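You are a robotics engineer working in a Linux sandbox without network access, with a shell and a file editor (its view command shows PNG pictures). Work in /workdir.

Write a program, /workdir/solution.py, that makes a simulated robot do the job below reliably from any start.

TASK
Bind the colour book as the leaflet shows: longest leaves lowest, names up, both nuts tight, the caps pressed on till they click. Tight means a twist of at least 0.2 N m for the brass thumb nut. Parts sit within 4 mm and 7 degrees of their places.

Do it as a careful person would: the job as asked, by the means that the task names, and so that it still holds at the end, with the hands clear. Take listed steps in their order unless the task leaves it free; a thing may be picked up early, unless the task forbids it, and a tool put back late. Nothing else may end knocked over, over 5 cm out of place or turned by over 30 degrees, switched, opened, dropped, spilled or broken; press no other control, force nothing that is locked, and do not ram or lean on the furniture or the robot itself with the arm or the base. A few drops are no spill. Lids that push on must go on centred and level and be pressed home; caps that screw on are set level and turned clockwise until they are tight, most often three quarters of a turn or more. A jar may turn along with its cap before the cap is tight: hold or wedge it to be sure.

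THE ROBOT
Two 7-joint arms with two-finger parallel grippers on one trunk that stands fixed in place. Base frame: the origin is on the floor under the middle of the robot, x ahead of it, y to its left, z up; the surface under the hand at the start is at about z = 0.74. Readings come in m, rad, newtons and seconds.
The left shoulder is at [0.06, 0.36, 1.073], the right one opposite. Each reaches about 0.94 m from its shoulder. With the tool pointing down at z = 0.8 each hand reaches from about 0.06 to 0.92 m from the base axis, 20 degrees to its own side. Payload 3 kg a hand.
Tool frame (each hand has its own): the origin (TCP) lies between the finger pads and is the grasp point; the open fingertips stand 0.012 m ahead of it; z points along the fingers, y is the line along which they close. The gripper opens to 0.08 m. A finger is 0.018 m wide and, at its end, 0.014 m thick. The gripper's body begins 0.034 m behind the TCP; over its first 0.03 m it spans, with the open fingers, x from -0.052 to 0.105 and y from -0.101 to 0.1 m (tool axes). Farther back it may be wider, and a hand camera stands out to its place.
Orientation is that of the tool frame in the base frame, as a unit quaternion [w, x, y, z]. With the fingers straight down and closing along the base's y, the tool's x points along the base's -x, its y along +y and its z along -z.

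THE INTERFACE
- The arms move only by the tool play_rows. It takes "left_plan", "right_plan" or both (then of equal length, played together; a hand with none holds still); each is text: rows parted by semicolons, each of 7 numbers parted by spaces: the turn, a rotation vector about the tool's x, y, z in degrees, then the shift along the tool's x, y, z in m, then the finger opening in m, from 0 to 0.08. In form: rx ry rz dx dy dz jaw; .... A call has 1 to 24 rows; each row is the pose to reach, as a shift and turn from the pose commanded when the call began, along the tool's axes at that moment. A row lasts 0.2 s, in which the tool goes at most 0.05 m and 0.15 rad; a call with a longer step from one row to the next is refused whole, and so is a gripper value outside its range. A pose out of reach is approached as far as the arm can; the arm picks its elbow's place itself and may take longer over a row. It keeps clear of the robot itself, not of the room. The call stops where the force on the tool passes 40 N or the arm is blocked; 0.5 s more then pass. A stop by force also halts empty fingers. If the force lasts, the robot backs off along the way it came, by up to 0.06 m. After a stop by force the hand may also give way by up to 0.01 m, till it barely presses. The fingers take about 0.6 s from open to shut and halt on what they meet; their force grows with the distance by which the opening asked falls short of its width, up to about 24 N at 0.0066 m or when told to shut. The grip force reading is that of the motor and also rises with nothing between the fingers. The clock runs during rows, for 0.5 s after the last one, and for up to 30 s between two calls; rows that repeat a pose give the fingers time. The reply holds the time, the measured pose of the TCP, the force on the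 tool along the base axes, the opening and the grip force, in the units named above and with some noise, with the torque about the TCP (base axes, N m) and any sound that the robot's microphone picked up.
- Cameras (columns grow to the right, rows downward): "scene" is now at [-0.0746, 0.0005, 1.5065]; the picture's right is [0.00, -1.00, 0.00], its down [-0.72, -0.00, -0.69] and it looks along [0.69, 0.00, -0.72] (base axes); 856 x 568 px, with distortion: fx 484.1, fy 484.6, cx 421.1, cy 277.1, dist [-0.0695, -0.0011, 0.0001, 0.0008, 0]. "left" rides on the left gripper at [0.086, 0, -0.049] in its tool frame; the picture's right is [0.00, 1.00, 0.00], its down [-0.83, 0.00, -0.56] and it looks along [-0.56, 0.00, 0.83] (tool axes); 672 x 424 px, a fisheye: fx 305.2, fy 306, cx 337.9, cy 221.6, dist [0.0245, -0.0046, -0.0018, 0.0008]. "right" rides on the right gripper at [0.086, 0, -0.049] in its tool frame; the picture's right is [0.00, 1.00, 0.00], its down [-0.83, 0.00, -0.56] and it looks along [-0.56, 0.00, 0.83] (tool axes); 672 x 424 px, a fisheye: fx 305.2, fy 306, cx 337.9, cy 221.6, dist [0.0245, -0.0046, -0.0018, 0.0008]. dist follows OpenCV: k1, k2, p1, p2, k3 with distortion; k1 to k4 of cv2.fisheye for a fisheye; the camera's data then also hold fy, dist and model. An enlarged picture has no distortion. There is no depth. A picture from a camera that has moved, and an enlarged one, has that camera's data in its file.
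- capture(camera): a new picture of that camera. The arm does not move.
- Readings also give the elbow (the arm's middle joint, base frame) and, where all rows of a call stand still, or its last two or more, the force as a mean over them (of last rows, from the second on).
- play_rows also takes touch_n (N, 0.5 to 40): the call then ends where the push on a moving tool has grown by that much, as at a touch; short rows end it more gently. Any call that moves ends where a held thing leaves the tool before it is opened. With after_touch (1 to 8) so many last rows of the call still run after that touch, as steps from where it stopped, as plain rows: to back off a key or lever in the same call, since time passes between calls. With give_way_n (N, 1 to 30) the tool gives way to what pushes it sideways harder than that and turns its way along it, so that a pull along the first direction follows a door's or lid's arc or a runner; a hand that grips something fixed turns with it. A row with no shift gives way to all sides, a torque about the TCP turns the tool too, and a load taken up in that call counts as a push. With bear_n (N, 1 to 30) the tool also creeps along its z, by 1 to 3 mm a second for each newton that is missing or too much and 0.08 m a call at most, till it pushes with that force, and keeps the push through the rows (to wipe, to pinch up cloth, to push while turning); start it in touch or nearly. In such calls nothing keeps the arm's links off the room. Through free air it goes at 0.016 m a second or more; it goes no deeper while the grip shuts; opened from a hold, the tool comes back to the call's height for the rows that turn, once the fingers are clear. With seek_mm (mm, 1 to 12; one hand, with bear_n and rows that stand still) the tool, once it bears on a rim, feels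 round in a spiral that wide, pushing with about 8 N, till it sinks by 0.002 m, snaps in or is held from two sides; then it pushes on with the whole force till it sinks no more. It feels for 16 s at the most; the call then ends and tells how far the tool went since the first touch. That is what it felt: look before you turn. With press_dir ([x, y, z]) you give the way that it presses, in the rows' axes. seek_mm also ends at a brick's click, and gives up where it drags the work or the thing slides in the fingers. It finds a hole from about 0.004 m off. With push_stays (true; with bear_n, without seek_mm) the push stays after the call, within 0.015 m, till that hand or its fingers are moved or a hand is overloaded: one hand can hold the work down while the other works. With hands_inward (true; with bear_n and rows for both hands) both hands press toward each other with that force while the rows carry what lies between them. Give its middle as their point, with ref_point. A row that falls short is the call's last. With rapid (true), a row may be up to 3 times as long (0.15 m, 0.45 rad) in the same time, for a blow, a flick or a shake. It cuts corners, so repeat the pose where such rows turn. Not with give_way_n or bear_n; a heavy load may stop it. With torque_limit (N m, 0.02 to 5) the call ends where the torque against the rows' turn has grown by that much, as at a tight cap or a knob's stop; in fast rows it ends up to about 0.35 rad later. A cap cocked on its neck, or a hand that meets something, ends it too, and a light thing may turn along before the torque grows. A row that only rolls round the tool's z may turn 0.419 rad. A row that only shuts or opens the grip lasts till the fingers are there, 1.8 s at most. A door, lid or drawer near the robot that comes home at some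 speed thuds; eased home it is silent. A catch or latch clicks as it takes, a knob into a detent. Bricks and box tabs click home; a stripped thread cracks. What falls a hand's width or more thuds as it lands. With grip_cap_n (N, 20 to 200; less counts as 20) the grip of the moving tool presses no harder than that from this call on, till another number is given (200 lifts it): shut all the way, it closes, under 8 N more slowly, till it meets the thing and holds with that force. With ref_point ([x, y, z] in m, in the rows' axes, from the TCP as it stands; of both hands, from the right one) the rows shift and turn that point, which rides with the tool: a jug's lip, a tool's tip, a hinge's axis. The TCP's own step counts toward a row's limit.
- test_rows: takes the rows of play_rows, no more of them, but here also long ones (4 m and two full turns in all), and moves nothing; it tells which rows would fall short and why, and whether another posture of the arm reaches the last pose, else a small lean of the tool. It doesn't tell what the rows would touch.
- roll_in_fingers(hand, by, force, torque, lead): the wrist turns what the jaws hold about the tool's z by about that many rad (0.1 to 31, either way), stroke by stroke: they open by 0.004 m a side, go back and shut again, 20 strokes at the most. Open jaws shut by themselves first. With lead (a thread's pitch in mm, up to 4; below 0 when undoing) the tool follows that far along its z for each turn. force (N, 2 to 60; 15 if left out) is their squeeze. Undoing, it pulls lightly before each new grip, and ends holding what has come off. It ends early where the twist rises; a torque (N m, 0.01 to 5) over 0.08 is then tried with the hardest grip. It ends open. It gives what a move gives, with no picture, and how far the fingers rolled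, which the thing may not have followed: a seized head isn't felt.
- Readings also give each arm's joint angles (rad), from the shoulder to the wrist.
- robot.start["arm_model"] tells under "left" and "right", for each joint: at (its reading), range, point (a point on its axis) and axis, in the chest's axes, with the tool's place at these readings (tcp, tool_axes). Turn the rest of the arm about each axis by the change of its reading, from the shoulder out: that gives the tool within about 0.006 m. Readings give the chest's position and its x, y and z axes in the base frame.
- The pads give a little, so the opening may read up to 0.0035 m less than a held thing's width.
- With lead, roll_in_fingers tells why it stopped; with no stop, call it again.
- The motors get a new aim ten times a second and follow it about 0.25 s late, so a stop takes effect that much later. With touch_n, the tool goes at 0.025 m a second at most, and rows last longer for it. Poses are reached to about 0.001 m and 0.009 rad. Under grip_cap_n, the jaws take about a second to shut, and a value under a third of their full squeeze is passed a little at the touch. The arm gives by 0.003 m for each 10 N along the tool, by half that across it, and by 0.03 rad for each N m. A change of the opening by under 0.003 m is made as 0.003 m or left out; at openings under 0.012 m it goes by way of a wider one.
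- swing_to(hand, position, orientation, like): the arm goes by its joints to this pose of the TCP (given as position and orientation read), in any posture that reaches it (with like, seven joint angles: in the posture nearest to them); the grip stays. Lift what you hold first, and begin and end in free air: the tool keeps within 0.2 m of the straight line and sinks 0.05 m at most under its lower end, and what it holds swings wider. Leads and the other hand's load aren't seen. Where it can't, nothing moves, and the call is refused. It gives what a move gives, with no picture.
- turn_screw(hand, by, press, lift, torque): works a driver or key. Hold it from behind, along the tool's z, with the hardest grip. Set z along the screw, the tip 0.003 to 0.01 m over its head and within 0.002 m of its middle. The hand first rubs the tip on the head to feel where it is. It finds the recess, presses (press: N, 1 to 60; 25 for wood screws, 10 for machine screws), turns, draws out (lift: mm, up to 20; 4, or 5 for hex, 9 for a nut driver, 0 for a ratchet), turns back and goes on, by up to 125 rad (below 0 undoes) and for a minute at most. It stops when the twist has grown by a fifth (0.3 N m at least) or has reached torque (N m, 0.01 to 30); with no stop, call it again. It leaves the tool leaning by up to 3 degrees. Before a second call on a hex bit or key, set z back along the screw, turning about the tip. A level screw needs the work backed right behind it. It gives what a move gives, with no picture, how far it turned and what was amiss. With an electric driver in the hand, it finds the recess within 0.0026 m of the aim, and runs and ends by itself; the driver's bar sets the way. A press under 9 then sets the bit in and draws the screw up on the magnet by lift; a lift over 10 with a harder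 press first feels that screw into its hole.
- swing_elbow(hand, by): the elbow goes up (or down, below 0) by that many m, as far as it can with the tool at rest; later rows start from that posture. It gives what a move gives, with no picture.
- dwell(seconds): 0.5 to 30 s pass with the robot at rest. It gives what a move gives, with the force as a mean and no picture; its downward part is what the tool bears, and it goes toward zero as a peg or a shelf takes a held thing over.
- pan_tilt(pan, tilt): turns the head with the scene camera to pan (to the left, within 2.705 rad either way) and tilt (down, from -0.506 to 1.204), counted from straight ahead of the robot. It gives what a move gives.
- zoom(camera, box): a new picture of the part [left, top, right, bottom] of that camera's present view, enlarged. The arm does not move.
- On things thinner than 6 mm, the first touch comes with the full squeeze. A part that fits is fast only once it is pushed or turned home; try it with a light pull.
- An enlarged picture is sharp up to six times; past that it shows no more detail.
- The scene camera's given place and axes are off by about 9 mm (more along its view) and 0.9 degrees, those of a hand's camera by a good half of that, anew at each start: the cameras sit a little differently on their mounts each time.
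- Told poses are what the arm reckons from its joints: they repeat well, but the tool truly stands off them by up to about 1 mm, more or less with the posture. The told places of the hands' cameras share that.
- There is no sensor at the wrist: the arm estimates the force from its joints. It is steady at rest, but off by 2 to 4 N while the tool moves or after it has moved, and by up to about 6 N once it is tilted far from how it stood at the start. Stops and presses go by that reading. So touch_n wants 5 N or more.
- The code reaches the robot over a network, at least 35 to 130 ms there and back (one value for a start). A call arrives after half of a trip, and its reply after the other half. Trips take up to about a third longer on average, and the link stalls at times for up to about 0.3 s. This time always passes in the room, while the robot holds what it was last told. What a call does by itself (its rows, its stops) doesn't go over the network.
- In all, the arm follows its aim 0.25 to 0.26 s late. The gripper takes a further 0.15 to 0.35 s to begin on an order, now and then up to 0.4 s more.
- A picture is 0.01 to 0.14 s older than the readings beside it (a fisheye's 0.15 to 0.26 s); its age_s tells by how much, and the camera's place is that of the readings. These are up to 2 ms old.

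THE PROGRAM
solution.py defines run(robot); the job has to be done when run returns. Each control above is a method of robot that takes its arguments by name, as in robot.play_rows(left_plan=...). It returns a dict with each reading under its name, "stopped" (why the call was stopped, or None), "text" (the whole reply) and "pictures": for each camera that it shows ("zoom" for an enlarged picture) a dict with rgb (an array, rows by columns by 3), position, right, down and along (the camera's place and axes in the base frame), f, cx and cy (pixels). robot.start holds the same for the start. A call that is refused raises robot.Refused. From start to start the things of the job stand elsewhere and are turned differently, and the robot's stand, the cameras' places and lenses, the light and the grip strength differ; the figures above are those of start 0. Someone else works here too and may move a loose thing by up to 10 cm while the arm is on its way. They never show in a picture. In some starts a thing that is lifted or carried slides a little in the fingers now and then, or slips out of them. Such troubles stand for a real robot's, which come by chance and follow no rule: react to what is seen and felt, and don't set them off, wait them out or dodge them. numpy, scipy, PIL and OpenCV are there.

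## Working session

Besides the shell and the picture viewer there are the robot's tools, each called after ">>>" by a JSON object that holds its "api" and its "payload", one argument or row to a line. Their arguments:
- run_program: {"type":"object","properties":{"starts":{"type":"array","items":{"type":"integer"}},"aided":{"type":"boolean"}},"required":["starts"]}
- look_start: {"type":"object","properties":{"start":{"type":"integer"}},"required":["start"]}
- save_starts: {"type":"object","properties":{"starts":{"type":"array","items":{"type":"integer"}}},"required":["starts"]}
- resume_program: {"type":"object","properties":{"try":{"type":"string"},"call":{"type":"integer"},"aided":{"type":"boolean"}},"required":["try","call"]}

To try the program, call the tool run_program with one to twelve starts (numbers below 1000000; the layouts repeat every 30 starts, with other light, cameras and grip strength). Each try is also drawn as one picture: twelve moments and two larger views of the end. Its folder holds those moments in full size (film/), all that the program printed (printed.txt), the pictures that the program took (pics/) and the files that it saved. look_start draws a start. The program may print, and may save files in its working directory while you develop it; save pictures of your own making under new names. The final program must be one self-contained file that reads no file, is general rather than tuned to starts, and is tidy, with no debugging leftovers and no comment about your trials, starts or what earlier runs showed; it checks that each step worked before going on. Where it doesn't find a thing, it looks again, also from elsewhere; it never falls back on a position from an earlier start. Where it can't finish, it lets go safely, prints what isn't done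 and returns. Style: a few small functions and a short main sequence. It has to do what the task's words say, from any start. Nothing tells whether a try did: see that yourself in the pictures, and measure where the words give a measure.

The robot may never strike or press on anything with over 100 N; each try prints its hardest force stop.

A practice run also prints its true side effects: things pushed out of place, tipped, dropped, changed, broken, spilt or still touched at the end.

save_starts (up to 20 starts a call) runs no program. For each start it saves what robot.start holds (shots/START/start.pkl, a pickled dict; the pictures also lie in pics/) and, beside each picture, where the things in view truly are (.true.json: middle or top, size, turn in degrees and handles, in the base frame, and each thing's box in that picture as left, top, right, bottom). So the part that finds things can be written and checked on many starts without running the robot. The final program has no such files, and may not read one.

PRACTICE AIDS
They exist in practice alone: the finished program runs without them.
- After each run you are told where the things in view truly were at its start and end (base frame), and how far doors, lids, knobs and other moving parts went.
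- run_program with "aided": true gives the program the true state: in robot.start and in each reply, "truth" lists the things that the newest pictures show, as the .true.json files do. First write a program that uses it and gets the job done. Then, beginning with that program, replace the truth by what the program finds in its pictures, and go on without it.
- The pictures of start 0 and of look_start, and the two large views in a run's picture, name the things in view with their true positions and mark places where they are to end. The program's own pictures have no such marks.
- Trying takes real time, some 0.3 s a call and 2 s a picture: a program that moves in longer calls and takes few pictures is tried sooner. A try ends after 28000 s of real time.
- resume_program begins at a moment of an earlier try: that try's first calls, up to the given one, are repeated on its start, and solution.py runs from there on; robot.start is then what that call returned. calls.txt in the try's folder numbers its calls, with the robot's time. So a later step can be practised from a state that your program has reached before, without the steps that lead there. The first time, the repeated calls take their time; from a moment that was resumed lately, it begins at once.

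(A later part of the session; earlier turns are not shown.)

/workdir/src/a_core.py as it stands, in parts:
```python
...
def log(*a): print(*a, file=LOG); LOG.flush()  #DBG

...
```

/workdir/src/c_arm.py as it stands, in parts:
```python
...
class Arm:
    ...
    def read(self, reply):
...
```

```bash
cd /workdir && ls -la src dev tools runs | head -80 && cat src/a_core.py
```

```text
dev:
total 60
drwxr-xr-x  2 agent agent 4096 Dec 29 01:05 .
drwxr-xr-x 10 agent agent 4096 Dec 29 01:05 ..
-rw-r--r--  1 agent agent 1925 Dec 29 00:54 base0.py
-rw-r--r--  1 agent agent  744 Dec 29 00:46 e1.py
-rw-r--r--  1 agent agent 1319 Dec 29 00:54 e2.py
-rw-r--r--  1 agent agent 1591 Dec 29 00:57 e3.py
-rw-r--r--  1 agent agent  322 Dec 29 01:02 load.py
-rw-r--r--  1 agent agent  757 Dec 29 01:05 m1.py
-rw-r--r--  1 agent agent 1859 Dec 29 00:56 t1.py
-rw-r--r--  1 agent agent  639 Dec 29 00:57 t2.py
-rw-r--r--  1 agent agent 1493 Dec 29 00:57 t3.py
-rw-r--r--  1 agent agent 2646 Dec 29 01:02 t4.py
-rw-r--r--  1 agent agent  628 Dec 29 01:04 t5.py
-rw-r--r--  1 agent agent  604 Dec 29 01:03 t6.py
-rw-r--r--  1 agent agent 2416 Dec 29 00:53 vis0.py

runs:
total 68
drwxr-xr-x 17 agent agent 4096 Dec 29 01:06 .
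drwxr-xr-x 10 agent agent 4096 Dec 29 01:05 ..
drwxr-xr-x  4 agent agent 4096 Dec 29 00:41 001_start0
drwxr-xr-x  4 agent agent 4096 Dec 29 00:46 003_start1
drwxr-xr-x  4 agent agent 4096 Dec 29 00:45 003_start10
drwxr-xr-x  4 agent agent 4096 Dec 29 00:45 003_start11
drwxr-xr-x  4 agent agent 4096 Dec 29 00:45 003_start2
drwxr-xr-x  4 agent agent 4096 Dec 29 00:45 003_start4
drwxr-xr-x  4 agent agent 4096 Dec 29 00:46 003_start5
drwxr-xr-x  4 agent agent 4096 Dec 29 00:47 004_start0
drwxr-xr-x  4 agent agent 4096 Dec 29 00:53 005_start0
drwxr-xr-x  4 agent agent 4096 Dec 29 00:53 005_start2
drwxr-xr-x  4 agent agent 4096 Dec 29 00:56 006_start0
drwxr-xr-x  4 agent agent 4096 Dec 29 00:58 007_start0
drwxr-xr-x  4 agent agent 4096 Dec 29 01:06 009_start18
drwxr-xr-x  4 agent agent 4096 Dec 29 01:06 009_start2
drwxr-xr-x  4 agent agent 4096 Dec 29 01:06 009_start3

src:
total 44
drwxr-xr-x  2 agent agent 4096 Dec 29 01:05 .
drwxr-xr-x 10 agent agent 4096 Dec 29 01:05 ..
-rw-r--r--  1 agent agent 6249 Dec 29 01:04 a_core.py
-rw-r--r--  1 agent agent 9296 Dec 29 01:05 b_plates.py
-rw-r--r--  1 agent agent 7083 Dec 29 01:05 c_arm.py
-rw-r--r--  1 agent agent 4956 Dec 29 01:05 d_survey.py

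tools:
total 16
drwxr-xr-x  2 agent agent 4096 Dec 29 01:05 .
drwxr-xr-x 10 agent agent 4096 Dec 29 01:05 ..
-rwxr-xr-x  1 agent agent  235 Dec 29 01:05 build.sh
-rw-r--r--  1 agent agent  605 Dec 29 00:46 mont.py
"""Bind the colour book: stack the leaves on their posts, lay the bar, tighten the nuts, cap the posts.

Lengths are in metres and angles in degrees. A frame is a 4 x 4 matrix in the robot's base frame.
A hand's attitude is a yaw (where its camera side points) and a lean (camera side up when positive).
"""
import itertools
from dataclasses import dataclass

import cv2
import numpy as np
from scipy import ndimage
from scipy.optimize import least_squares
from scipy.spatial.transform import Rotation
import pickle, time  #DBG
LOG = open('log.txt', 'a')  #DBG
np.set_printoptions(precision=4, suppress=True, linewidth=200)  #DBG
def log(*a): print(*a, file=LOG); LOG.flush()  #DBG

# Heights of the work place.
TABLE = 0.740
MAT = TABLE + 0.009
LEAF_REST = MAT + 0.013
BAR_REST = MAT + 0.015
BOARD = MAT + 0.010
PLAIN_TIP = BOARD + 0.0545
THREAD_TIP = BOARD + 0.0565

# Sizes of the parts.
LENGTHS = (0.156, 0.141, 0.126, 0.111, 0.096, 0.081, 0.066)
LEAF_WIDTH, LEAF_THICK, LEAF_HEAD = 0.046, 0.005, 0.014
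BAR_LENGTH, BAR_WIDTH, BAR_THICK = 0.132, 0.024, 0.007
PITCH, HOLE_RADIUS, POST_RADIUS = 0.024, 0.0038, 0.003
BAR_SEAT = BOARD + len(LENGTHS) * LEAF_THICK + BAR_THICK

UP = np.array([0.0, 0.0, 1.0])


class Trouble(Exception):
    """A step did not work out."""


# ---------------------------------------------------------------- geometry

def frame(position, yaw=0.0, pitch=0.0):
    T = np.eye(4)
    T[:3, :3] = Rotation.from_euler("ZY", [yaw, pitch], degrees=True).as_matrix()
    T[:3, 3] = position
    return T


def nudged(T, step):
    """The frame turned about its origin by step[:3] (rad) and shifted by step[3:], in its own axes."""
    D = np.eye(4)
    D[:3, :3] = Rotation.from_rotvec(step[:3]).as_matrix()
    D[:3, 3] = step[3:6]
    return T @ D


def carry(T, points):
    return np.asarray(points, float) @ T[:3, :3].T + T[:3, 3]


def heading(vector):
    return float(np.degrees(np.arctan2(vector[1], vector[0])))


def tilt_of(axis):
    return float(np.degrees(np.arccos(np.clip(axis[2], -1, 1))))


def wrap(angle, centre=0.0):
    return (angle - centre + 180) % 360 - 180 + centre


def spokes(count):
    a = np.linspace(0, 2 * np.pi, count, endpoint=False)
    return np.stack([np.cos(a), np.sin(a), np.zeros(count)], 1)


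@dataclass
class Pose:
    """Where a hand is to be; the line along which its fingers close stays level."""
    position: np.ndarray
    yaw: float
    lean: float

    @property
    def matrix(self):
        return frame(self.position, self.yaw, -self.lean) @ np.diag([1.0, -1.0, -1.0, 1.0])

    def shifted(self, step):
        return Pose(self.position + step, self.yaw, self.lean)

    def at_height(self, z):
        return self.shifted((z - self.position[2]) * UP)

    def towards(self, other, share):
        return Pose(self.position + share * (other.position - self.position),
                    self.yaw + share * (other.yaw - self.yaw), self.lean + share * (other.lean - self.lean))


def pose_putting(point, place, yaw, lean):
    """The pose that brings a point of the tool frame to a place."""
    return Pose(place - carry(Pose(np.zeros(3), yaw, lean).matrix, point), yaw, lean)


# ---------------------------------------------------------------- pictures

def camera_frame(picture):
    T = np.eye(4)
    T[:3, :3] = Rotation.from_matrix(np.array([picture[k] for k in ("right", "down", "along")]).T).as_matrix()
    T[:3, 3] = picture["position"]
    return T


class View:
    """A picture and the camera that took it; `fix` corrects the camera's seat on its mount."""

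    def __init__(self, picture, fix=np.zeros(6), tool=None, opening=0.0):
        self.picture, self.tool, self.opening = picture, tool, opening
        self.told = camera_frame(picture)
        self.T = nudged(self.told, fix)
        self.light = None

    def project(self, points, camera=None):
        T, lens = self.T if camera is None else camera, self.picture
        X = (np.asarray(points) - T[:3, 3]) @ T[:3, :3]
        xy = X[..., :2] / np.maximum(X[..., 2:], 1e-4)
        if lens.get("model") == "fisheye":
            r = np.linalg.norm(xy, axis=-1, keepdims=True) + 1e-9
            angle = np.arctan(r)
            xy = xy / r * angle * np.polyval([*lens["dist"][::-1], 1], angle ** 2)
        return xy * [lens["f"], lens.get("fy", lens["f"])] + [lens["cx"], lens["cy"]]

    def sees(self, points, margin=3):
        uv, size = self.project(points), np.array(self.picture["rgb"].shape[1::-1])
        return np.all((uv > margin) & (uv < size - 1 - margin), axis=-1) & ~self.behind_fingers(points)

    def behind_fingers(self, points):
        """Whether the lines of sight to these points pass through the fingers or the hand."""
        if self.tool is None:
            return np.zeros(np.shape(points)[:-1], bool)
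        eye, points = (carry(np.linalg.inv(self.tool), p) for p in (self.T[:3, 3], points))
        hidden = False
        for x in (-0.010, 0.0, 0.010):
            share = (x - eye[0]) / (points[..., 0] - eye[0] - 1e-9)
            hit = eye + share[..., None] * (points - eye)
            side = np.abs(hit[..., 1]) - self.opening / 2
            finger = (side > -0.0015) & (side < 0.016 + np.maximum(-hit[..., 2], 0)) & (hit[..., 2] < 0.0135)
            hidden = hidden | ((share > 0) & (share < 1.1) & (finger | (hit[..., 2] < -0.03)))
        return hidden

    def colours(self, points):
        """Logarithmic colours at a sheet of points, so that differences are ratios of light."""
        if self.light is None:
            self.light = np.log(self.picture["rgb"].astype(np.float32) + 12)
        uv = np.clip(self.project(points), -9, 9999).astype(np.float32)
        return cv2.remap(self.light, uv[..., 0], uv[..., 1], cv2.INTER_LINEAR, borderMode=cv2.BORDER_REPLICATE)

    def from_above(self, z, reach, step):
        """The level plane at height z round the camera: its points and their colours."""
        ticks = np.arange(-reach, reach, step)
        x, y = np.meshgrid(self.T[0, 3] + ticks, self.T[1, 3] + ticks, indexing="ij")
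        points = np.stack([x, y, np.full_like(x, z)], -1)
        return points, self.colours(points)

    def pixel_size(self, point):
        return np.linalg.norm(point - self.T[:3, 3]) / self.picture["f"]
```

```bash
cd /workdir && cat src/b_plates.py src/c_arm.py
```

```text
# ---------------------------------------------------------------- finding flat parts and posts

LYING = (0.004, 0.004, 0.05, 0.002, 0.002, 0.002)
LOOSE = (0.1, 0.1, 0.1, 0.004, 0.004, 0.004)


def ring(centre, radius, count=32):
    """Edge points of a hole or post, with directions leading off the plain surface round it."""
    return np.hstack([centre + radius * spokes(count), -spokes(count)])


def straight(start, end, outward):
    count = int(np.linalg.norm(np.subtract(end, start)) / 0.002)
    return np.hstack([np.linspace(start, end, count + 4)[2:-2], np.tile(outward, (count, 1))])


@dataclass
class Plate:
    """A leaf or the bar. Its frame lies in its top face amid its holes; a leaf reaches out along -x."""
    length: float
    T: np.ndarray
    colour: np.ndarray = None

    @property
    def is_bar(self):
        return self.length == BAR_LENGTH

    @property
    def holes(self):
        places = (-2, -1, 1, 2) if self.is_bar else (-0.5, 0.5)
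        return np.array([[0, PITCH * k, 0] for k in places])

    @property
    def corners(self):
        front, back, side = ((BAR_WIDTH / 2, -BAR_WIDTH / 2, BAR_LENGTH / 2) if self.is_bar
                             else (LEAF_HEAD, LEAF_HEAD - self.length, LEAF_WIDTH / 2))
        return np.array([[front, -side, 0], [front, side, 0], [back, side, 0], [back, -side, 0]])

    @property
    def edges(self):
        """Its sides and holes; a leaf's far end, where the name is printed, is left out."""
        c = self.corners
        sides = [straight(c[k], c[(k + 1) % 4], spokes(4)[k]) for k in range(4) if self.is_bar or k != 2]
        return sides + [ring(hole, HOLE_RADIUS) for hole in self.holes]


def first_edges(view, points, directions, span):
    """Walk across each expected edge: how far off the first clear change of colour lies, and if there is one."""
    pixel = view.pixel_size(points.mean(0))
    steps = np.arange(-span - 3 * pixel, span + 3 * pixel, pixel / 2)
    lines = points[:, None] + directions[:, None] * steps[None, :, None]
    along = np.cross(directions, points - view.T[:3, 3])
    along *= pixel / np.linalg.norm(along, axis=1)[:, None]
    colours = np.mean([view.colours(lines + k * along[:, None]) for k in (-2, -1, 0, 1, 2)], axis=0)
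    slope = 2 * np.linalg.norm(ndimage.gaussian_filter1d(colours, 2.0, axis=1, order=1), axis=2)
    inner = slope[:, 1:-1]
    peaks = (inner >= slope[:, :-2]) & (inner > slope[:, 2:]) & (np.abs(steps[1:-1]) < span)
    peaks &= inner > np.maximum(0.3 * (inner * peaks).max(1, keepdims=True), 0.03)
    row, k = np.arange(len(points)), peaks.argmax(1) + 1
    before, top, after = slope[row, k - 1], slope[row, k], slope[row, k + 1]
    offsets = steps[k] + pixel / 4 * (before - after) / np.minimum(before - 2 * top + after, -1e-6)
    return offsets, peaks.any(1) & view.sees(points, 6)


def fit_edges(view, edges, T, freedom, spans=(0.003, 0.0015, 0.0008)):
    """Move a frame till its edges lie on the picture's; `freedom` is the doubt in each turn (rad) and shift.

    Returns the frame and, for each edge point, whether the picture has an edge there."""
    start, x, freedom = T, np.zeros(6), np.asarray(freedom)
    pixel = view.pixel_size(T[:3, 3])
    for span in spans:
        points, directions = carry(T, edges[:, :3]), edges[:, 3:] @ T[:3, :3].T
        offsets, found = first_edges(view, points, directions, max(span, 2.5 * pixel))
        seen = view.project(points + directions * offsets[:, None])
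        run = view.project(points + 1e-4 * np.cross(T[:3, 2], directions)) - view.project(points)
        across = run[:, ::-1] * [1, -1] / (np.linalg.norm(run, axis=1)[:, None] + 1e-9)

        def misses(x):
            return ((view.project(carry(nudged(start, x * freedom), edges[:, :3])) - seen) * across).sum(1)

        x = least_squares(lambda x: np.r_[misses(x)[found], x], x, loss="cauchy",
                          f_scale=max(0.7, span / pixel / 8), max_nfev=30).x
        T = nudged(start, x * freedom)
    return T, found & (np.abs(misses(x)) < max(1.5, 0.0003 / pixel))


def spots(view, z, reach, inner, outer):
    """Round spots in a level plane: its points, and each one's colour less that of twelve points round it."""
    points, colours = view.from_above(z, reach, 0.001)
    middle, smooth = cv2.GaussianBlur(colours, (0, 0), inner * 1000 / 2), cv2.GaussianBlur(colours, (0, 0), 0.6)
    offsets = np.round(spokes(12)[:, :2] * outer * 1000).astype(int)
    return points, np.array([middle - np.roll(smooth, k, (0, 1)) for k in offsets])


def summits(points, strength, least):
    tops = (strength == ndimage.maximum_filter(strength, 9)) & (strength > least)
    return points[tops][np.argsort(-strength[tops])]


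def find_holes(view, z, reach=0.3):
    points, contrast = spots(view, z, reach, 0.003, 0.006)
    strength = np.linalg.norm(contrast.mean(0), axis=2) - 2 * np.linalg.norm(contrast.std(0), axis=2)
    return summits(points, strength * view.sees(points), 0.12)[:120]


def hole_pairs(view, z=LEAF_REST):
    """Frames amid two holes that are a pitch apart, with y along the pair."""
    return [frame((a + b) / 2, heading(b - a) + 90) for a, b in itertools.combinations(find_holes(view, z), 2)
            if abs(np.linalg.norm(a - b) - PITCH) < 0.003]


def fit_plate(view, plate, freedom, spans=(0.003, 0.0015, 0.0008)):
    """The plate where the picture shows it, or None if one of its sides or holes in view is not there."""
    pieces = [piece[view.sees(carry(plate.T, piece[:, :3]), 8)] for piece in plate.edges]
    pieces = [piece for piece in pieces if len(piece) > 5]
    if len(pieces) < 5:
        return None
    T, good = fit_edges(view, np.vstack(pieces), plate.T, freedom, spans)
    shares = [part.mean() for part in np.split(good, np.cumsum([len(piece) for piece in pieces])[:-1])]
    plate.shares = np.round(shares, 2)  #DBG
    if min(shares) < 0.4 or np.mean(shares) < 0.7:
        return None
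    middle = carry(T, 0.004 * spokes(8))
    return Plate(plate.length, T, np.median(view.colours(middle[None])[0], axis=0))


def leaf_length(view, leaf):
    """Which length a leaf has, by how far its margins keep their colour; None if the end is not in sight."""
    reach = np.arange(0.03, LENGTHS[0] + 0.012, 0.001)
    across = np.array([-0.020, 0.020, -0.027, 0.027])
    strips = carry(leaf.T, np.stack(np.broadcast_arrays(LEAF_HEAD - reach[:, None], across, 0.0), -1))
    unlike = view.colours(strips) - leaf.colour
    unlike = np.linalg.norm(unlike - 0.5 * unlike.mean(2, keepdims=True), axis=2)
    inside, outside = unlike[:, :2].mean(1), unlike[:, 2:].mean(1)
    end = np.argmax(np.cumsum(np.clip(0.55 - inside / outside, -0.3, 0.3)))
    length = min(LENGTHS, key=lambda length: abs(length - reach[end]))
    leaf.reach = reach[end]  #DBG
    return length if view.sees(strips[:end + 6, :2]).all() and abs(length - reach[end]) < 0.005 else None


def find_plates(view, z=LEAF_REST, freedom=LYING):
    """The leaves and the bar that lie in plain sight at about height z."""
    found = []
    for pair, turn in itertools.product(hole_pairs(view, z), (0, 180)):
        T = pair @ frame([0, 0, 0], turn)
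        leaf = fit_plate(view, Plate(LENGTHS[-1], T), freedom)
        if leaf:
            leaf.length = leaf_length(view, leaf)
            plate = leaf if leaf.length else None
        else:
            plate = fit_plate(view, Plate(BAR_LENGTH, T @ frame([0, 1.5 * PITCH, 0])), freedom)
        if plate and all(np.linalg.norm(plate.T[:3, 3] - other.T[:3, 3]) > 0.006 for other in found):
            found.append(plate)
    return found


POSTS = np.array([[0, PITCH * k, tip - BOARD] for k, tip in
                  ((2, THREAD_TIP), (1, PLAIN_TIP), (-1, PLAIN_TIP), (-2, THREAD_TIP))])


def find_board(view):
    """The board's frame, in its top face amid the posts with x away from the robot, from the posts' bright tips."""
    points, contrast = spots(view, PLAIN_TIP, 0.25, 0.003, 0.007)
    bright = np.sort(contrast[..., 2], axis=0)[3] * view.sees(points)
    bright = ndimage.maximum_filter(bright, 5)
    best = (0.28, None)
    for yaw in range(-40, 41, 2):
        offsets = np.round(carry(frame([0, 0, 0], yaw), POSTS)[:, :2] * 1000).astype(int)
        each = np.array([np.roll(bright, -k, (0, 1)) for k in offsets])
        score = (2 * each.min(0) + each.mean(0)) / 3
        if score.max() > best[0]:
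            best = (score.max(), frame([*points.reshape(-1, 3)[score.argmax(), :2], BOARD], yaw))
    log('board', best[0])  #DBG
    return best[1]


def fit_board(view, board):
    """The board's frame from a close picture of its posts, or None if they are not there."""
    edges = np.vstack([ring(post - 0.0012 * UP, POST_RADIUS) for post in POSTS])
    sight = carry(np.linalg.inv(board), view.T[:3, 3]) - edges[:, :3]
    on_thread = np.abs(edges[:, 1]) > 1.5 * PITCH
    edges = edges[~on_thread | ((edges[:, 3:] * sight).sum(1) > -0.002)]
    edges = edges[view.sees(carry(board, edges[:, :3]), 12)]
    if len(edges) < 40:
        return None
    board, good = fit_edges(view, edges, board, [1e-6, 1e-6, 0.03, 0.003, 0.003, 0.001], (0.004, 0.002, 0.001, 0.0006))
    log('fit_board', board[:3, 3], round(heading(board[:, 0]), 2), len(edges), good.mean().round(2))  #DBG
    return board if good.mean() > 0.6 else None


# ---------------------------------------------------------------- the arms

class Slipped(Trouble):
    """What the hand held has left it."""


def pad_corner(lean):
    """The finger pads' lowest corner in the tool frame."""
    return np.array([-0.009 * np.sign(lean), 0, 0.012])


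def leg(start, end, speed=1.0):
    """Poses for the rows from one pose to another, starting and ending softly."""
    turn = np.hypot(end.yaw - start.yaw, end.lean - start.lean)
    count = int(max(np.linalg.norm(end.position - start.position) / 0.044, turn / 7.8) / speed) + 1
    shares = np.cumsum([0.5] + [1.0] * (count - 1) + [0.4, 0.1])
    return [start.towards(end, share) for share in shares / shares[-1]]


class Arm:
    def __init__(self, robot, side):
        self.robot, self.side = robot, side
        self.outward = 1 if side == "left" else -1
        self.shoulder = np.array([0.06, 0.36 * self.outward, 1.073])
        self.pose, self.jaw, self.held = Pose(None, 180.0 * self.outward, 0.0), 0.08, 0.0
        self.read(robot.start)
        self.mount = np.linalg.inv(self.T) @ camera_frame(robot.start["pictures"][side])
        self.lens = robot.start["pictures"][side]
        self.fix = np.zeros(6)
        self.board = None
        self.partner = None

    def read(self, reply):
        w, *xyz = reply[self.side + "_orientation"]
        self.T = np.eye(4)
        self.T[:3, :3] = Rotation.from_quat([*xyz, w]).as_matrix()
        self.T[:3, 3] = reply[self.side + "_position"]
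        self.pose = self.pose_of(self.T)
        self.width = reply[self.side + "_width"]
        self.force = np.array(reply[self.side + "_force"])
        self.moment = np.array(reply[self.side + "_moment"])
        self.stopped = reply["stopped"]
        self.reply = reply  #DBG

    def pose_of(self, T):
        yaw = wrap(heading(T[:3, 1]) + 90, self.pose.yaw)
        return Pose(T[:3, 3].copy(), yaw, float(np.degrees(np.arctan2(T[2, 0], -T[2, 2]))))

    def plan(self, rows):
        """The text for rows given as (pose, opening)."""
        steps = [(np.linalg.inv(self.T) @ pose.matrix, jaw) for pose, jaw in rows]
        return {self.side + "_plan": "; ".join(
            " ".join(f"{v:.5f}" for v in (*Rotation.from_matrix(D[:3, :3]).as_rotvec(degrees=True), *D[:3, 3], jaw))
            for D, jaw in steps)}

    def play(self, rows, **options):
        self.jaw = rows[-1][1]
        self.read(self.robot.play_rows(**self.plan(rows), **options))
        r = self.reply; log('   ', self.side[0], len(rows), 'err', ((self.pose.position - rows[-1][0].position) * 1e3).round(1), round(self.pose.yaw - rows[-1][0].yaw, 1), round(self.pose.lean - rows[-1][0].lean, 1), 'at', self.pose.position, round(self.pose.yaw), round(self.pose.lean), 'f', self.force, 'w', self.width, 'j', np.round(r[self.side + '_joint angles'], 1), r['clock'], options or '', self.stopped or '', {k: v for k, v in r.items() if k[:4] not in ('left', 'righ', 'ches', 'head', 'text', 'cloc', 'stop', 'pict', 'trut')} or '')  #DBG
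        if self.held and self.width < self.held - 0.005:
            self.held = 0.0
            raise Slipped("a part slipped out of the fingers")

    def go(self, target, jaw=None, speed=1.0, **options):
        """Move in a straight line; tells whether the hand got there without being stopped."""
        jaw = self.jaw if jaw is None else jaw
        for pieces in range(len(leg(self.pose, target, speed)) // 21 + 1, 0, -1):
            poses = leg(self.pose, self.pose.towards(target, 1 / pieces), speed)
            self.play([(pose, jaw) for pose in poses + poses[-1:]][:24], **options)
            if self.stopped:
                return False
        return True

    def off(self, target):
        """How far the fingers' surroundings are from where a pose would have them."""
        turn = np.radians(np.hypot(self.pose.yaw - target.yaw, self.pose.lean - target.lean))
        return np.linalg.norm(self.pose.position - target.position) + 0.04 * turn

    def reach(self, target, jaw=None, within=0.004):
        """Move through free air, and correct till the hand is there."""
        for _ in range(3):
            self.go(target, jaw)
            if self.off(target) < within:
                return
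        if self.off(target) > 0.006:
            raise Trouble(f"the {self.side} hand does not get to {target.position.round(3)}")

    def travel(self, target, jaw=None, within=0.004, height=0.87):
        """Rise, cross over and come down."""
        height = max(height, target.position[2])
        if self.pose.position[2] < height - 0.02:
            self.reach(self.pose.at_height(height))
        if target.position[2] < height - 0.02:
            self.reach(target.at_height(height), jaw)
        self.reach(target, jaw, within)

    def fingers(self, jaw):
        self.held = 0.0
        self.play([(self.pose, jaw)] * 2)

    def grip(self, size):
        """Shut the fingers; tells whether they hold a thing of that size."""
        self.fingers(0.0)
        if abs(self.width - (size - 0.001)) < 0.0035:
            self.held = self.width
        return bool(self.held)

    def park(self):
        rest = Pose(np.array([0.55, 0.44 * self.outward, 0.98]), 40.0 * self.outward, 10.0)
        if self.off(rest) > 0.02:
            self.travel(rest, height=0.9)

    def take_turn(self):
        self.partner.park()

    def look(self, points=None):
        """A new picture, enlarged round the points if some are given."""
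        if points is None:
            picture = self.robot.capture(camera=self.side)["pictures"][self.side]
        else:
            uv = View(self.lens).project(points, nudged(self.T @ self.mount, self.fix))
            size = np.array(self.lens["rgb"].shape[1::-1])
            half = np.clip(np.ptp(uv, axis=0).max() / 2 + 8, 50, 160)
            middle = np.clip((uv.min(0) + uv.max(0)) / 2, half, size - 1 - half)
            box = [int(v) for v in (*(middle - half), *(middle + half))]
            picture = self.robot.zoom(camera=self.side, box=box)["pictures"]["zoom"]
        self.robot.shots = getattr(self.robot, 'shots', 0) + 1; log('  shot', self.robot.shots); pickle.dump(dict(picture={k: v for k, v in picture.items() if k != 'rgb'}, jpg=cv2.imencode('.png', picture['rgb'])[1], fix=self.fix, tool=self.T, opening=self.width), open('shot%03d.pkl' % self.robot.shots, 'wb'))  #DBG
        return View(picture, self.fix, self.T, self.width)

    def bearing(self, place):
        return heading(np.asarray(place) - self.shoulder)

    def looking_at(self, place, distance, yaw=0.0, lean=28.0):
        """The pose with a place in the middle of the camera's picture."""
        return pose_putting(carry(nudged(self.mount, self.fix), [0, 0, distance]), np.asarray(place), yaw, lean)

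    def stretch(self, pose):
        """How far the wrist is from the shoulder at best; the arm's straight length is 0.719 m."""
        axis = pose.matrix[:3, 2]
        line = pose.position - 0.207 * axis - self.shoulder
        along = line @ axis
        return np.hypot(along, np.linalg.norm(line - along * axis) - 0.088)
```

```bash
cd /workdir && cat src/d_survey.py dev/m1.py dev/load.py tools/build.sh
```

```text
# ---------------------------------------------------------------- getting to know the place

def hole_pixels(view, hole):
    """Where the middle of a hole lies in a picture, or None."""
    sight = hole - view.T[:3, 3]
    if tilt_of(-sight / np.linalg.norm(sight)) > 48 or not view.sees(hole + 0.008 * spokes(6)).all():
        return None
    T, good = fit_edges(view, ring(np.zeros(3), HOLE_RADIUS), frame(hole), [1e-6] * 3 + [0.003] * 3, (0.002, 0.001))
    middle = view.project(T[:3, 3])
    return middle if good.mean() > 0.75 else None


def camera_fix(views, pairs):
    """The camera's true seat on its mount, from pairs of holes seen in several views; also the pixels' misfit."""
    ends = np.array([[0, -PITCH / 2, 0], [0, PITCH / 2, 0]])
    holes = np.vstack([carry(T, ends) for T in pairs])
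    sightings = []
    for view in views:
        spotted = np.vstack([np.zeros((0, 3))] + [carry(T, ends) for T in hole_pairs(view)])
        for k, hole in enumerate(holes if len(spotted) else []):
            gaps = np.linalg.norm(spotted - hole, axis=1)
            pixels = hole_pixels(view, spotted[gaps.argmin()]) if gaps.min() < 0.011 else None
            if pixels is not None:
                sightings.append((view, k, pixels))
    if len(sightings) < 30:
        return None, np.inf
    groups = [(view, [k for v, k, _ in sightings if v is view], np.array([p for v, _, p in sightings if v is view]))
              for view in views]

    def misses(x):
        places = holes + np.c_[x[7:].reshape(-1, 2), np.full(len(holes), x[6])]
        return np.concatenate([(view.project(places[ks], nudged(view.told, x[:6])) - pixels).ravel()
                               for view, ks, pixels in groups if ks])

    x = least_squares(lambda x: np.r_[misses(x), x[6] / 0.0003, x[7:] / 0.05], np.zeros(7 + 2 * len(holes)),
                      loss="soft_l1", f_scale=0.7, x_scale=0.001).x
    log('calib', len(sightings), np.degrees(x[:3]), x[3:7] * 1e3, np.median(np.abs(misses(x))))  #DBG
    return x[:6], np.median(np.abs(misses(x)))


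def leaf_heads(view):
    """Hole pairs that have a leaf's head round them."""
    return [T for T in hole_pairs(view) if any(
        fit_plate(view, Plate(LENGTHS[-1], T @ frame([0, 0, 0], turn)), LOOSE) for turn in (0, 180))]


def calibrate(arm):
    """Look at the leaves' holes from several sides to learn how the hand's camera really sits."""
    for x, y in ((0.74, 0.22), (0.70, 0.12), (0.78, 0.32), (0.62, 0.25)):
        arm.travel(arm.looking_at([x, y * arm.outward, LEAF_REST], 0.25))
        pairs = leaf_heads(arm.look())
        pairs = sorted(pairs, key=lambda T: abs(T[1, 3] - y * arm.outward))[:8]
        if len(pairs) < 3:
            continue
        middle = np.mean([T[:3, 3] for T in pairs], axis=0) * [1, 1, 0] + [-0.02, 0, LEAF_REST]
        middle[0] = min(middle[0], 0.76)
        views = []
        for dx, dy, yaw, lean in ((0, 0.06, 0, 25), (0.04, -0.06, 0, 28), (-0.06, 0, 0, 20), (0, 0, 0, 2),
                                  (0, 0, 60, 10), (-0.02, 0, 120, 10), (-0.02, 0, 80, 32)):
            arm.travel(arm.looking_at(middle + [dx, dy * arm.outward, 0], 0.185, yaw * arm.outward, lean))
            views.append(arm.look())
        fix, misfit = camera_fix(views, pairs)
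        if misfit < 1.0:
            arm.fix = fix
            return
    raise Trouble(f"the {arm.side} camera finds no leaves to calibrate on")


def locate_board(arm, guess=None):
    """Find the posts with this arm's own camera."""
    places = [(0.78, 0.0), (0.78, 0.1), (0.78, -0.1), (0.70, 0.0)]
    for x, y in places:
        if guess is None:
            arm.travel(arm.looking_at([x, y, PLAIN_TIP], 0.2, 0, 30))
            guess = find_board(arm.look())
        if guess is not None:
            tips = carry(guess, POSTS)
            arm.travel(arm.looking_at(tips.mean(0), 0.105, heading(guess[:, 0]), 28))
            arm.board = fit_board(arm.look(tips * 1.15 - tips.mean(0) * 0.15), guess)
            if arm.board is not None:
                return
        guess = None
    raise Trouble("the board's posts are not to be seen")


def survey(arm, places):
    """The plates on the table as seen from over these places; where views differ, the closest one counts."""
    found = []
    for x, y in places:
        arm.travel(arm.looking_at([x, y, LEAF_REST], 0.235, 0, 28))
        view = arm.look()
        for plate in find_plates(view):
            middle = carry(plate.T, plate.corners).mean(0)
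            found.append((np.linalg.norm(middle - view.T[:3, 3]), plate))
    plates = []
    for distance, plate in sorted(found, key=lambda item: item[0]):
        if distance < 0.33 and all(np.linalg.norm(plate.T[:3, 3] - other.T[:3, 3]) > 0.012 for other in plates):
            plates.append(plate)
    log('survey', arm.side, *['\n   %d %s %.1f %s' % (p.length * 1e3 + .5, p.T[:3, 3], heading(p.T[:, 0]), p.colour.round(2)) for p in plates])  #DBG
    return plates


def run(robot):
    left, right = Arm(robot, 'left'), Arm(robot, 'right')
    left.partner, right.partner = right, left
    left.park()
    for arm in (left, right):
        arm.take_turn()
        calibrate(arm)
        locate_board(arm, arm.partner.board)
        x, y = arm.board[:2, 3]
        survey(arm, [(x - 0.08, y + arm.outward * d) for d in (0.15, 0.29)])
        for yaw, lean in ((0, 25), (60, 25), (90, 0), (130, -20)):
            tips = carry(arm.board, POSTS)
            p = pose_putting([0.03, 0, 0.04], tips.mean(0) + [0, arm.outward * 0.03, 0], yaw * arm.outward, lean)
            log('stretch', arm.stretch(p))
            if arm.stretch(p) < 0.71:
                arm.travel(p)
                fit_board(arm.look(tips), arm.board)
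import glob,os,json,sys
_src=''.join(open(f).read() for f in sorted(glob.glob('/workdir/src/*.py')))
_src=_src.replace("LOG = open('log.txt', 'a')","LOG = sys.stdout")
exec(compile(_src,'sol','exec'))
def pic(path):
    d=json.load(open(path.replace('.png','.json'))); d['rgb']=cv2.imread(path)[:,:,::-1].copy(); return d
#!/bin/bash
# build.sh [extra main]  -> dev build ; build.sh final -> stripped
cd /workdir
if [ "$1" = final ]; then cat src/*.py | grep -v '#DBG' > solution.py; else cat src/*.py $1 > solution.py; fi
python3 -m py_compile solution.py
```

```bash
cd /workdir && python3 - <<'E'
s=open('src/c_arm.py').read()
s=s.replace("self.robot.shots = getattr(self.robot, 'shots', 0) + 1; log('  shot', self.robot.shots);","SHOTS[0] += 1; log('  shot', SHOTS[0]);").replace("% self.robot.shots","% SHOTS[0]")
open('src/c_arm.py','w').write(s)
s=open('src/a_core.py').read()
s=s.replace("LOG = open('log.txt', 'a')  #DBG","LOG = open('log.txt', 'a')  #DBG\nSHOTS = [0]  #DBG")
open('src/a_core.py','w').write(s)
E
tools/build.sh dev/m1.py
```

```text
(no output)
```

>>> {"api": "run_program", "payload": {
  "starts": [2]
}}

```text
start 2: the program ran to its end; ended at 108 s after 64 calls; force stops 0; side effects: none; picture: runs/010_start2/film.png
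truly, at the start (base frame, m): clay shade leaf middle [0.846, 0.422, 0.759], turned -90.0 degrees; sage shade leaf middle [0.703, 0.422, 0.759], turned -90.0 degrees; pine shade leaf middle [0.831, 0.348, 0.759], turned -90.0 degrees; mist shade leaf middle [0.688, 0.348, 0.759], turned -90.0 degrees; peach shade leaf middle [0.869, 0.274, 0.759], turned -90.0 degrees; brick shade leaf middle [0.726, 0.274, 0.759], turned -90.0 degrees; moss shade leaf middle [0.854, 0.2, 0.759], turned -90.0 degrees; amber shade leaf middle [0.711, 0.2, 0.759], turned -90.0 degrees; willow shade leaf middle [0.868, -0.06, 0.759], turned -90.0 degrees; ivy shade leaf middle [0.725, -0.06, 0.759], turned -90.0 degrees; rust shade leaf middle [0.831, -0.134, 0.759], turned -90.0 degrees; shell shade leaf middle [0.688, -0.134, 0.759], turned -90.0 degrees; fern shade leaf middle [0.846, -0.208, 0.759], turned -90.0 degrees; apricot shade leaf middle [0.703, -0.208, 0.759], turned -90.0 degrees; clamp bar middle [0.638, 0.07, 0.76], turned -90.0 degrees; brass thumb nut middle [0.86, -0.339, 0.751], turned 54.0 degrees
truly, at the end (base frame, m): clay shade leaf middle [0.846, 0.422, 0.759], turned -90.0 degrees; sage shade leaf middle [0.703, 0.422, 0.759], turned -90.0 degrees; pine shade leaf middle [0.831, 0.348, 0.759], turned -90.0 degrees; mist shade leaf middle [0.688, 0.348, 0.759], turned -90.0 degrees; peach shade leaf middle [0.869, 0.274, 0.759], turned -90.0 degrees; brick shade leaf middle [0.726, 0.274, 0.759], turned -90.0 degrees; moss shade leaf middle [0.854, 0.2, 0.759], turned -90.0 degrees; amber shade leaf middle [0.711, 0.2, 0.759], turned -90.0 degrees; willow shade leaf middle [0.868, -0.06, 0.759], turned -90.0 degrees; ivy shade leaf middle [0.725,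 -0.06, 0.759], turned -90.0 degrees; rust shade leaf middle [0.831, -0.134, 0.759], turned -90.0 degrees; shell shade leaf middle [0.688, -0.134, 0.759], turned -90.0 degrees; fern shade leaf middle [0.846, -0.208, 0.759], turned -90.0 degrees; apricot shade leaf middle [0.703, -0.208, 0.759], turned -90.0 degrees; clamp bar middle [0.638, 0.07, 0.76], turned -90.0 degrees; brass thumb nut middle [0.86, -0.339, 0.751], turned 54.0 degrees
```

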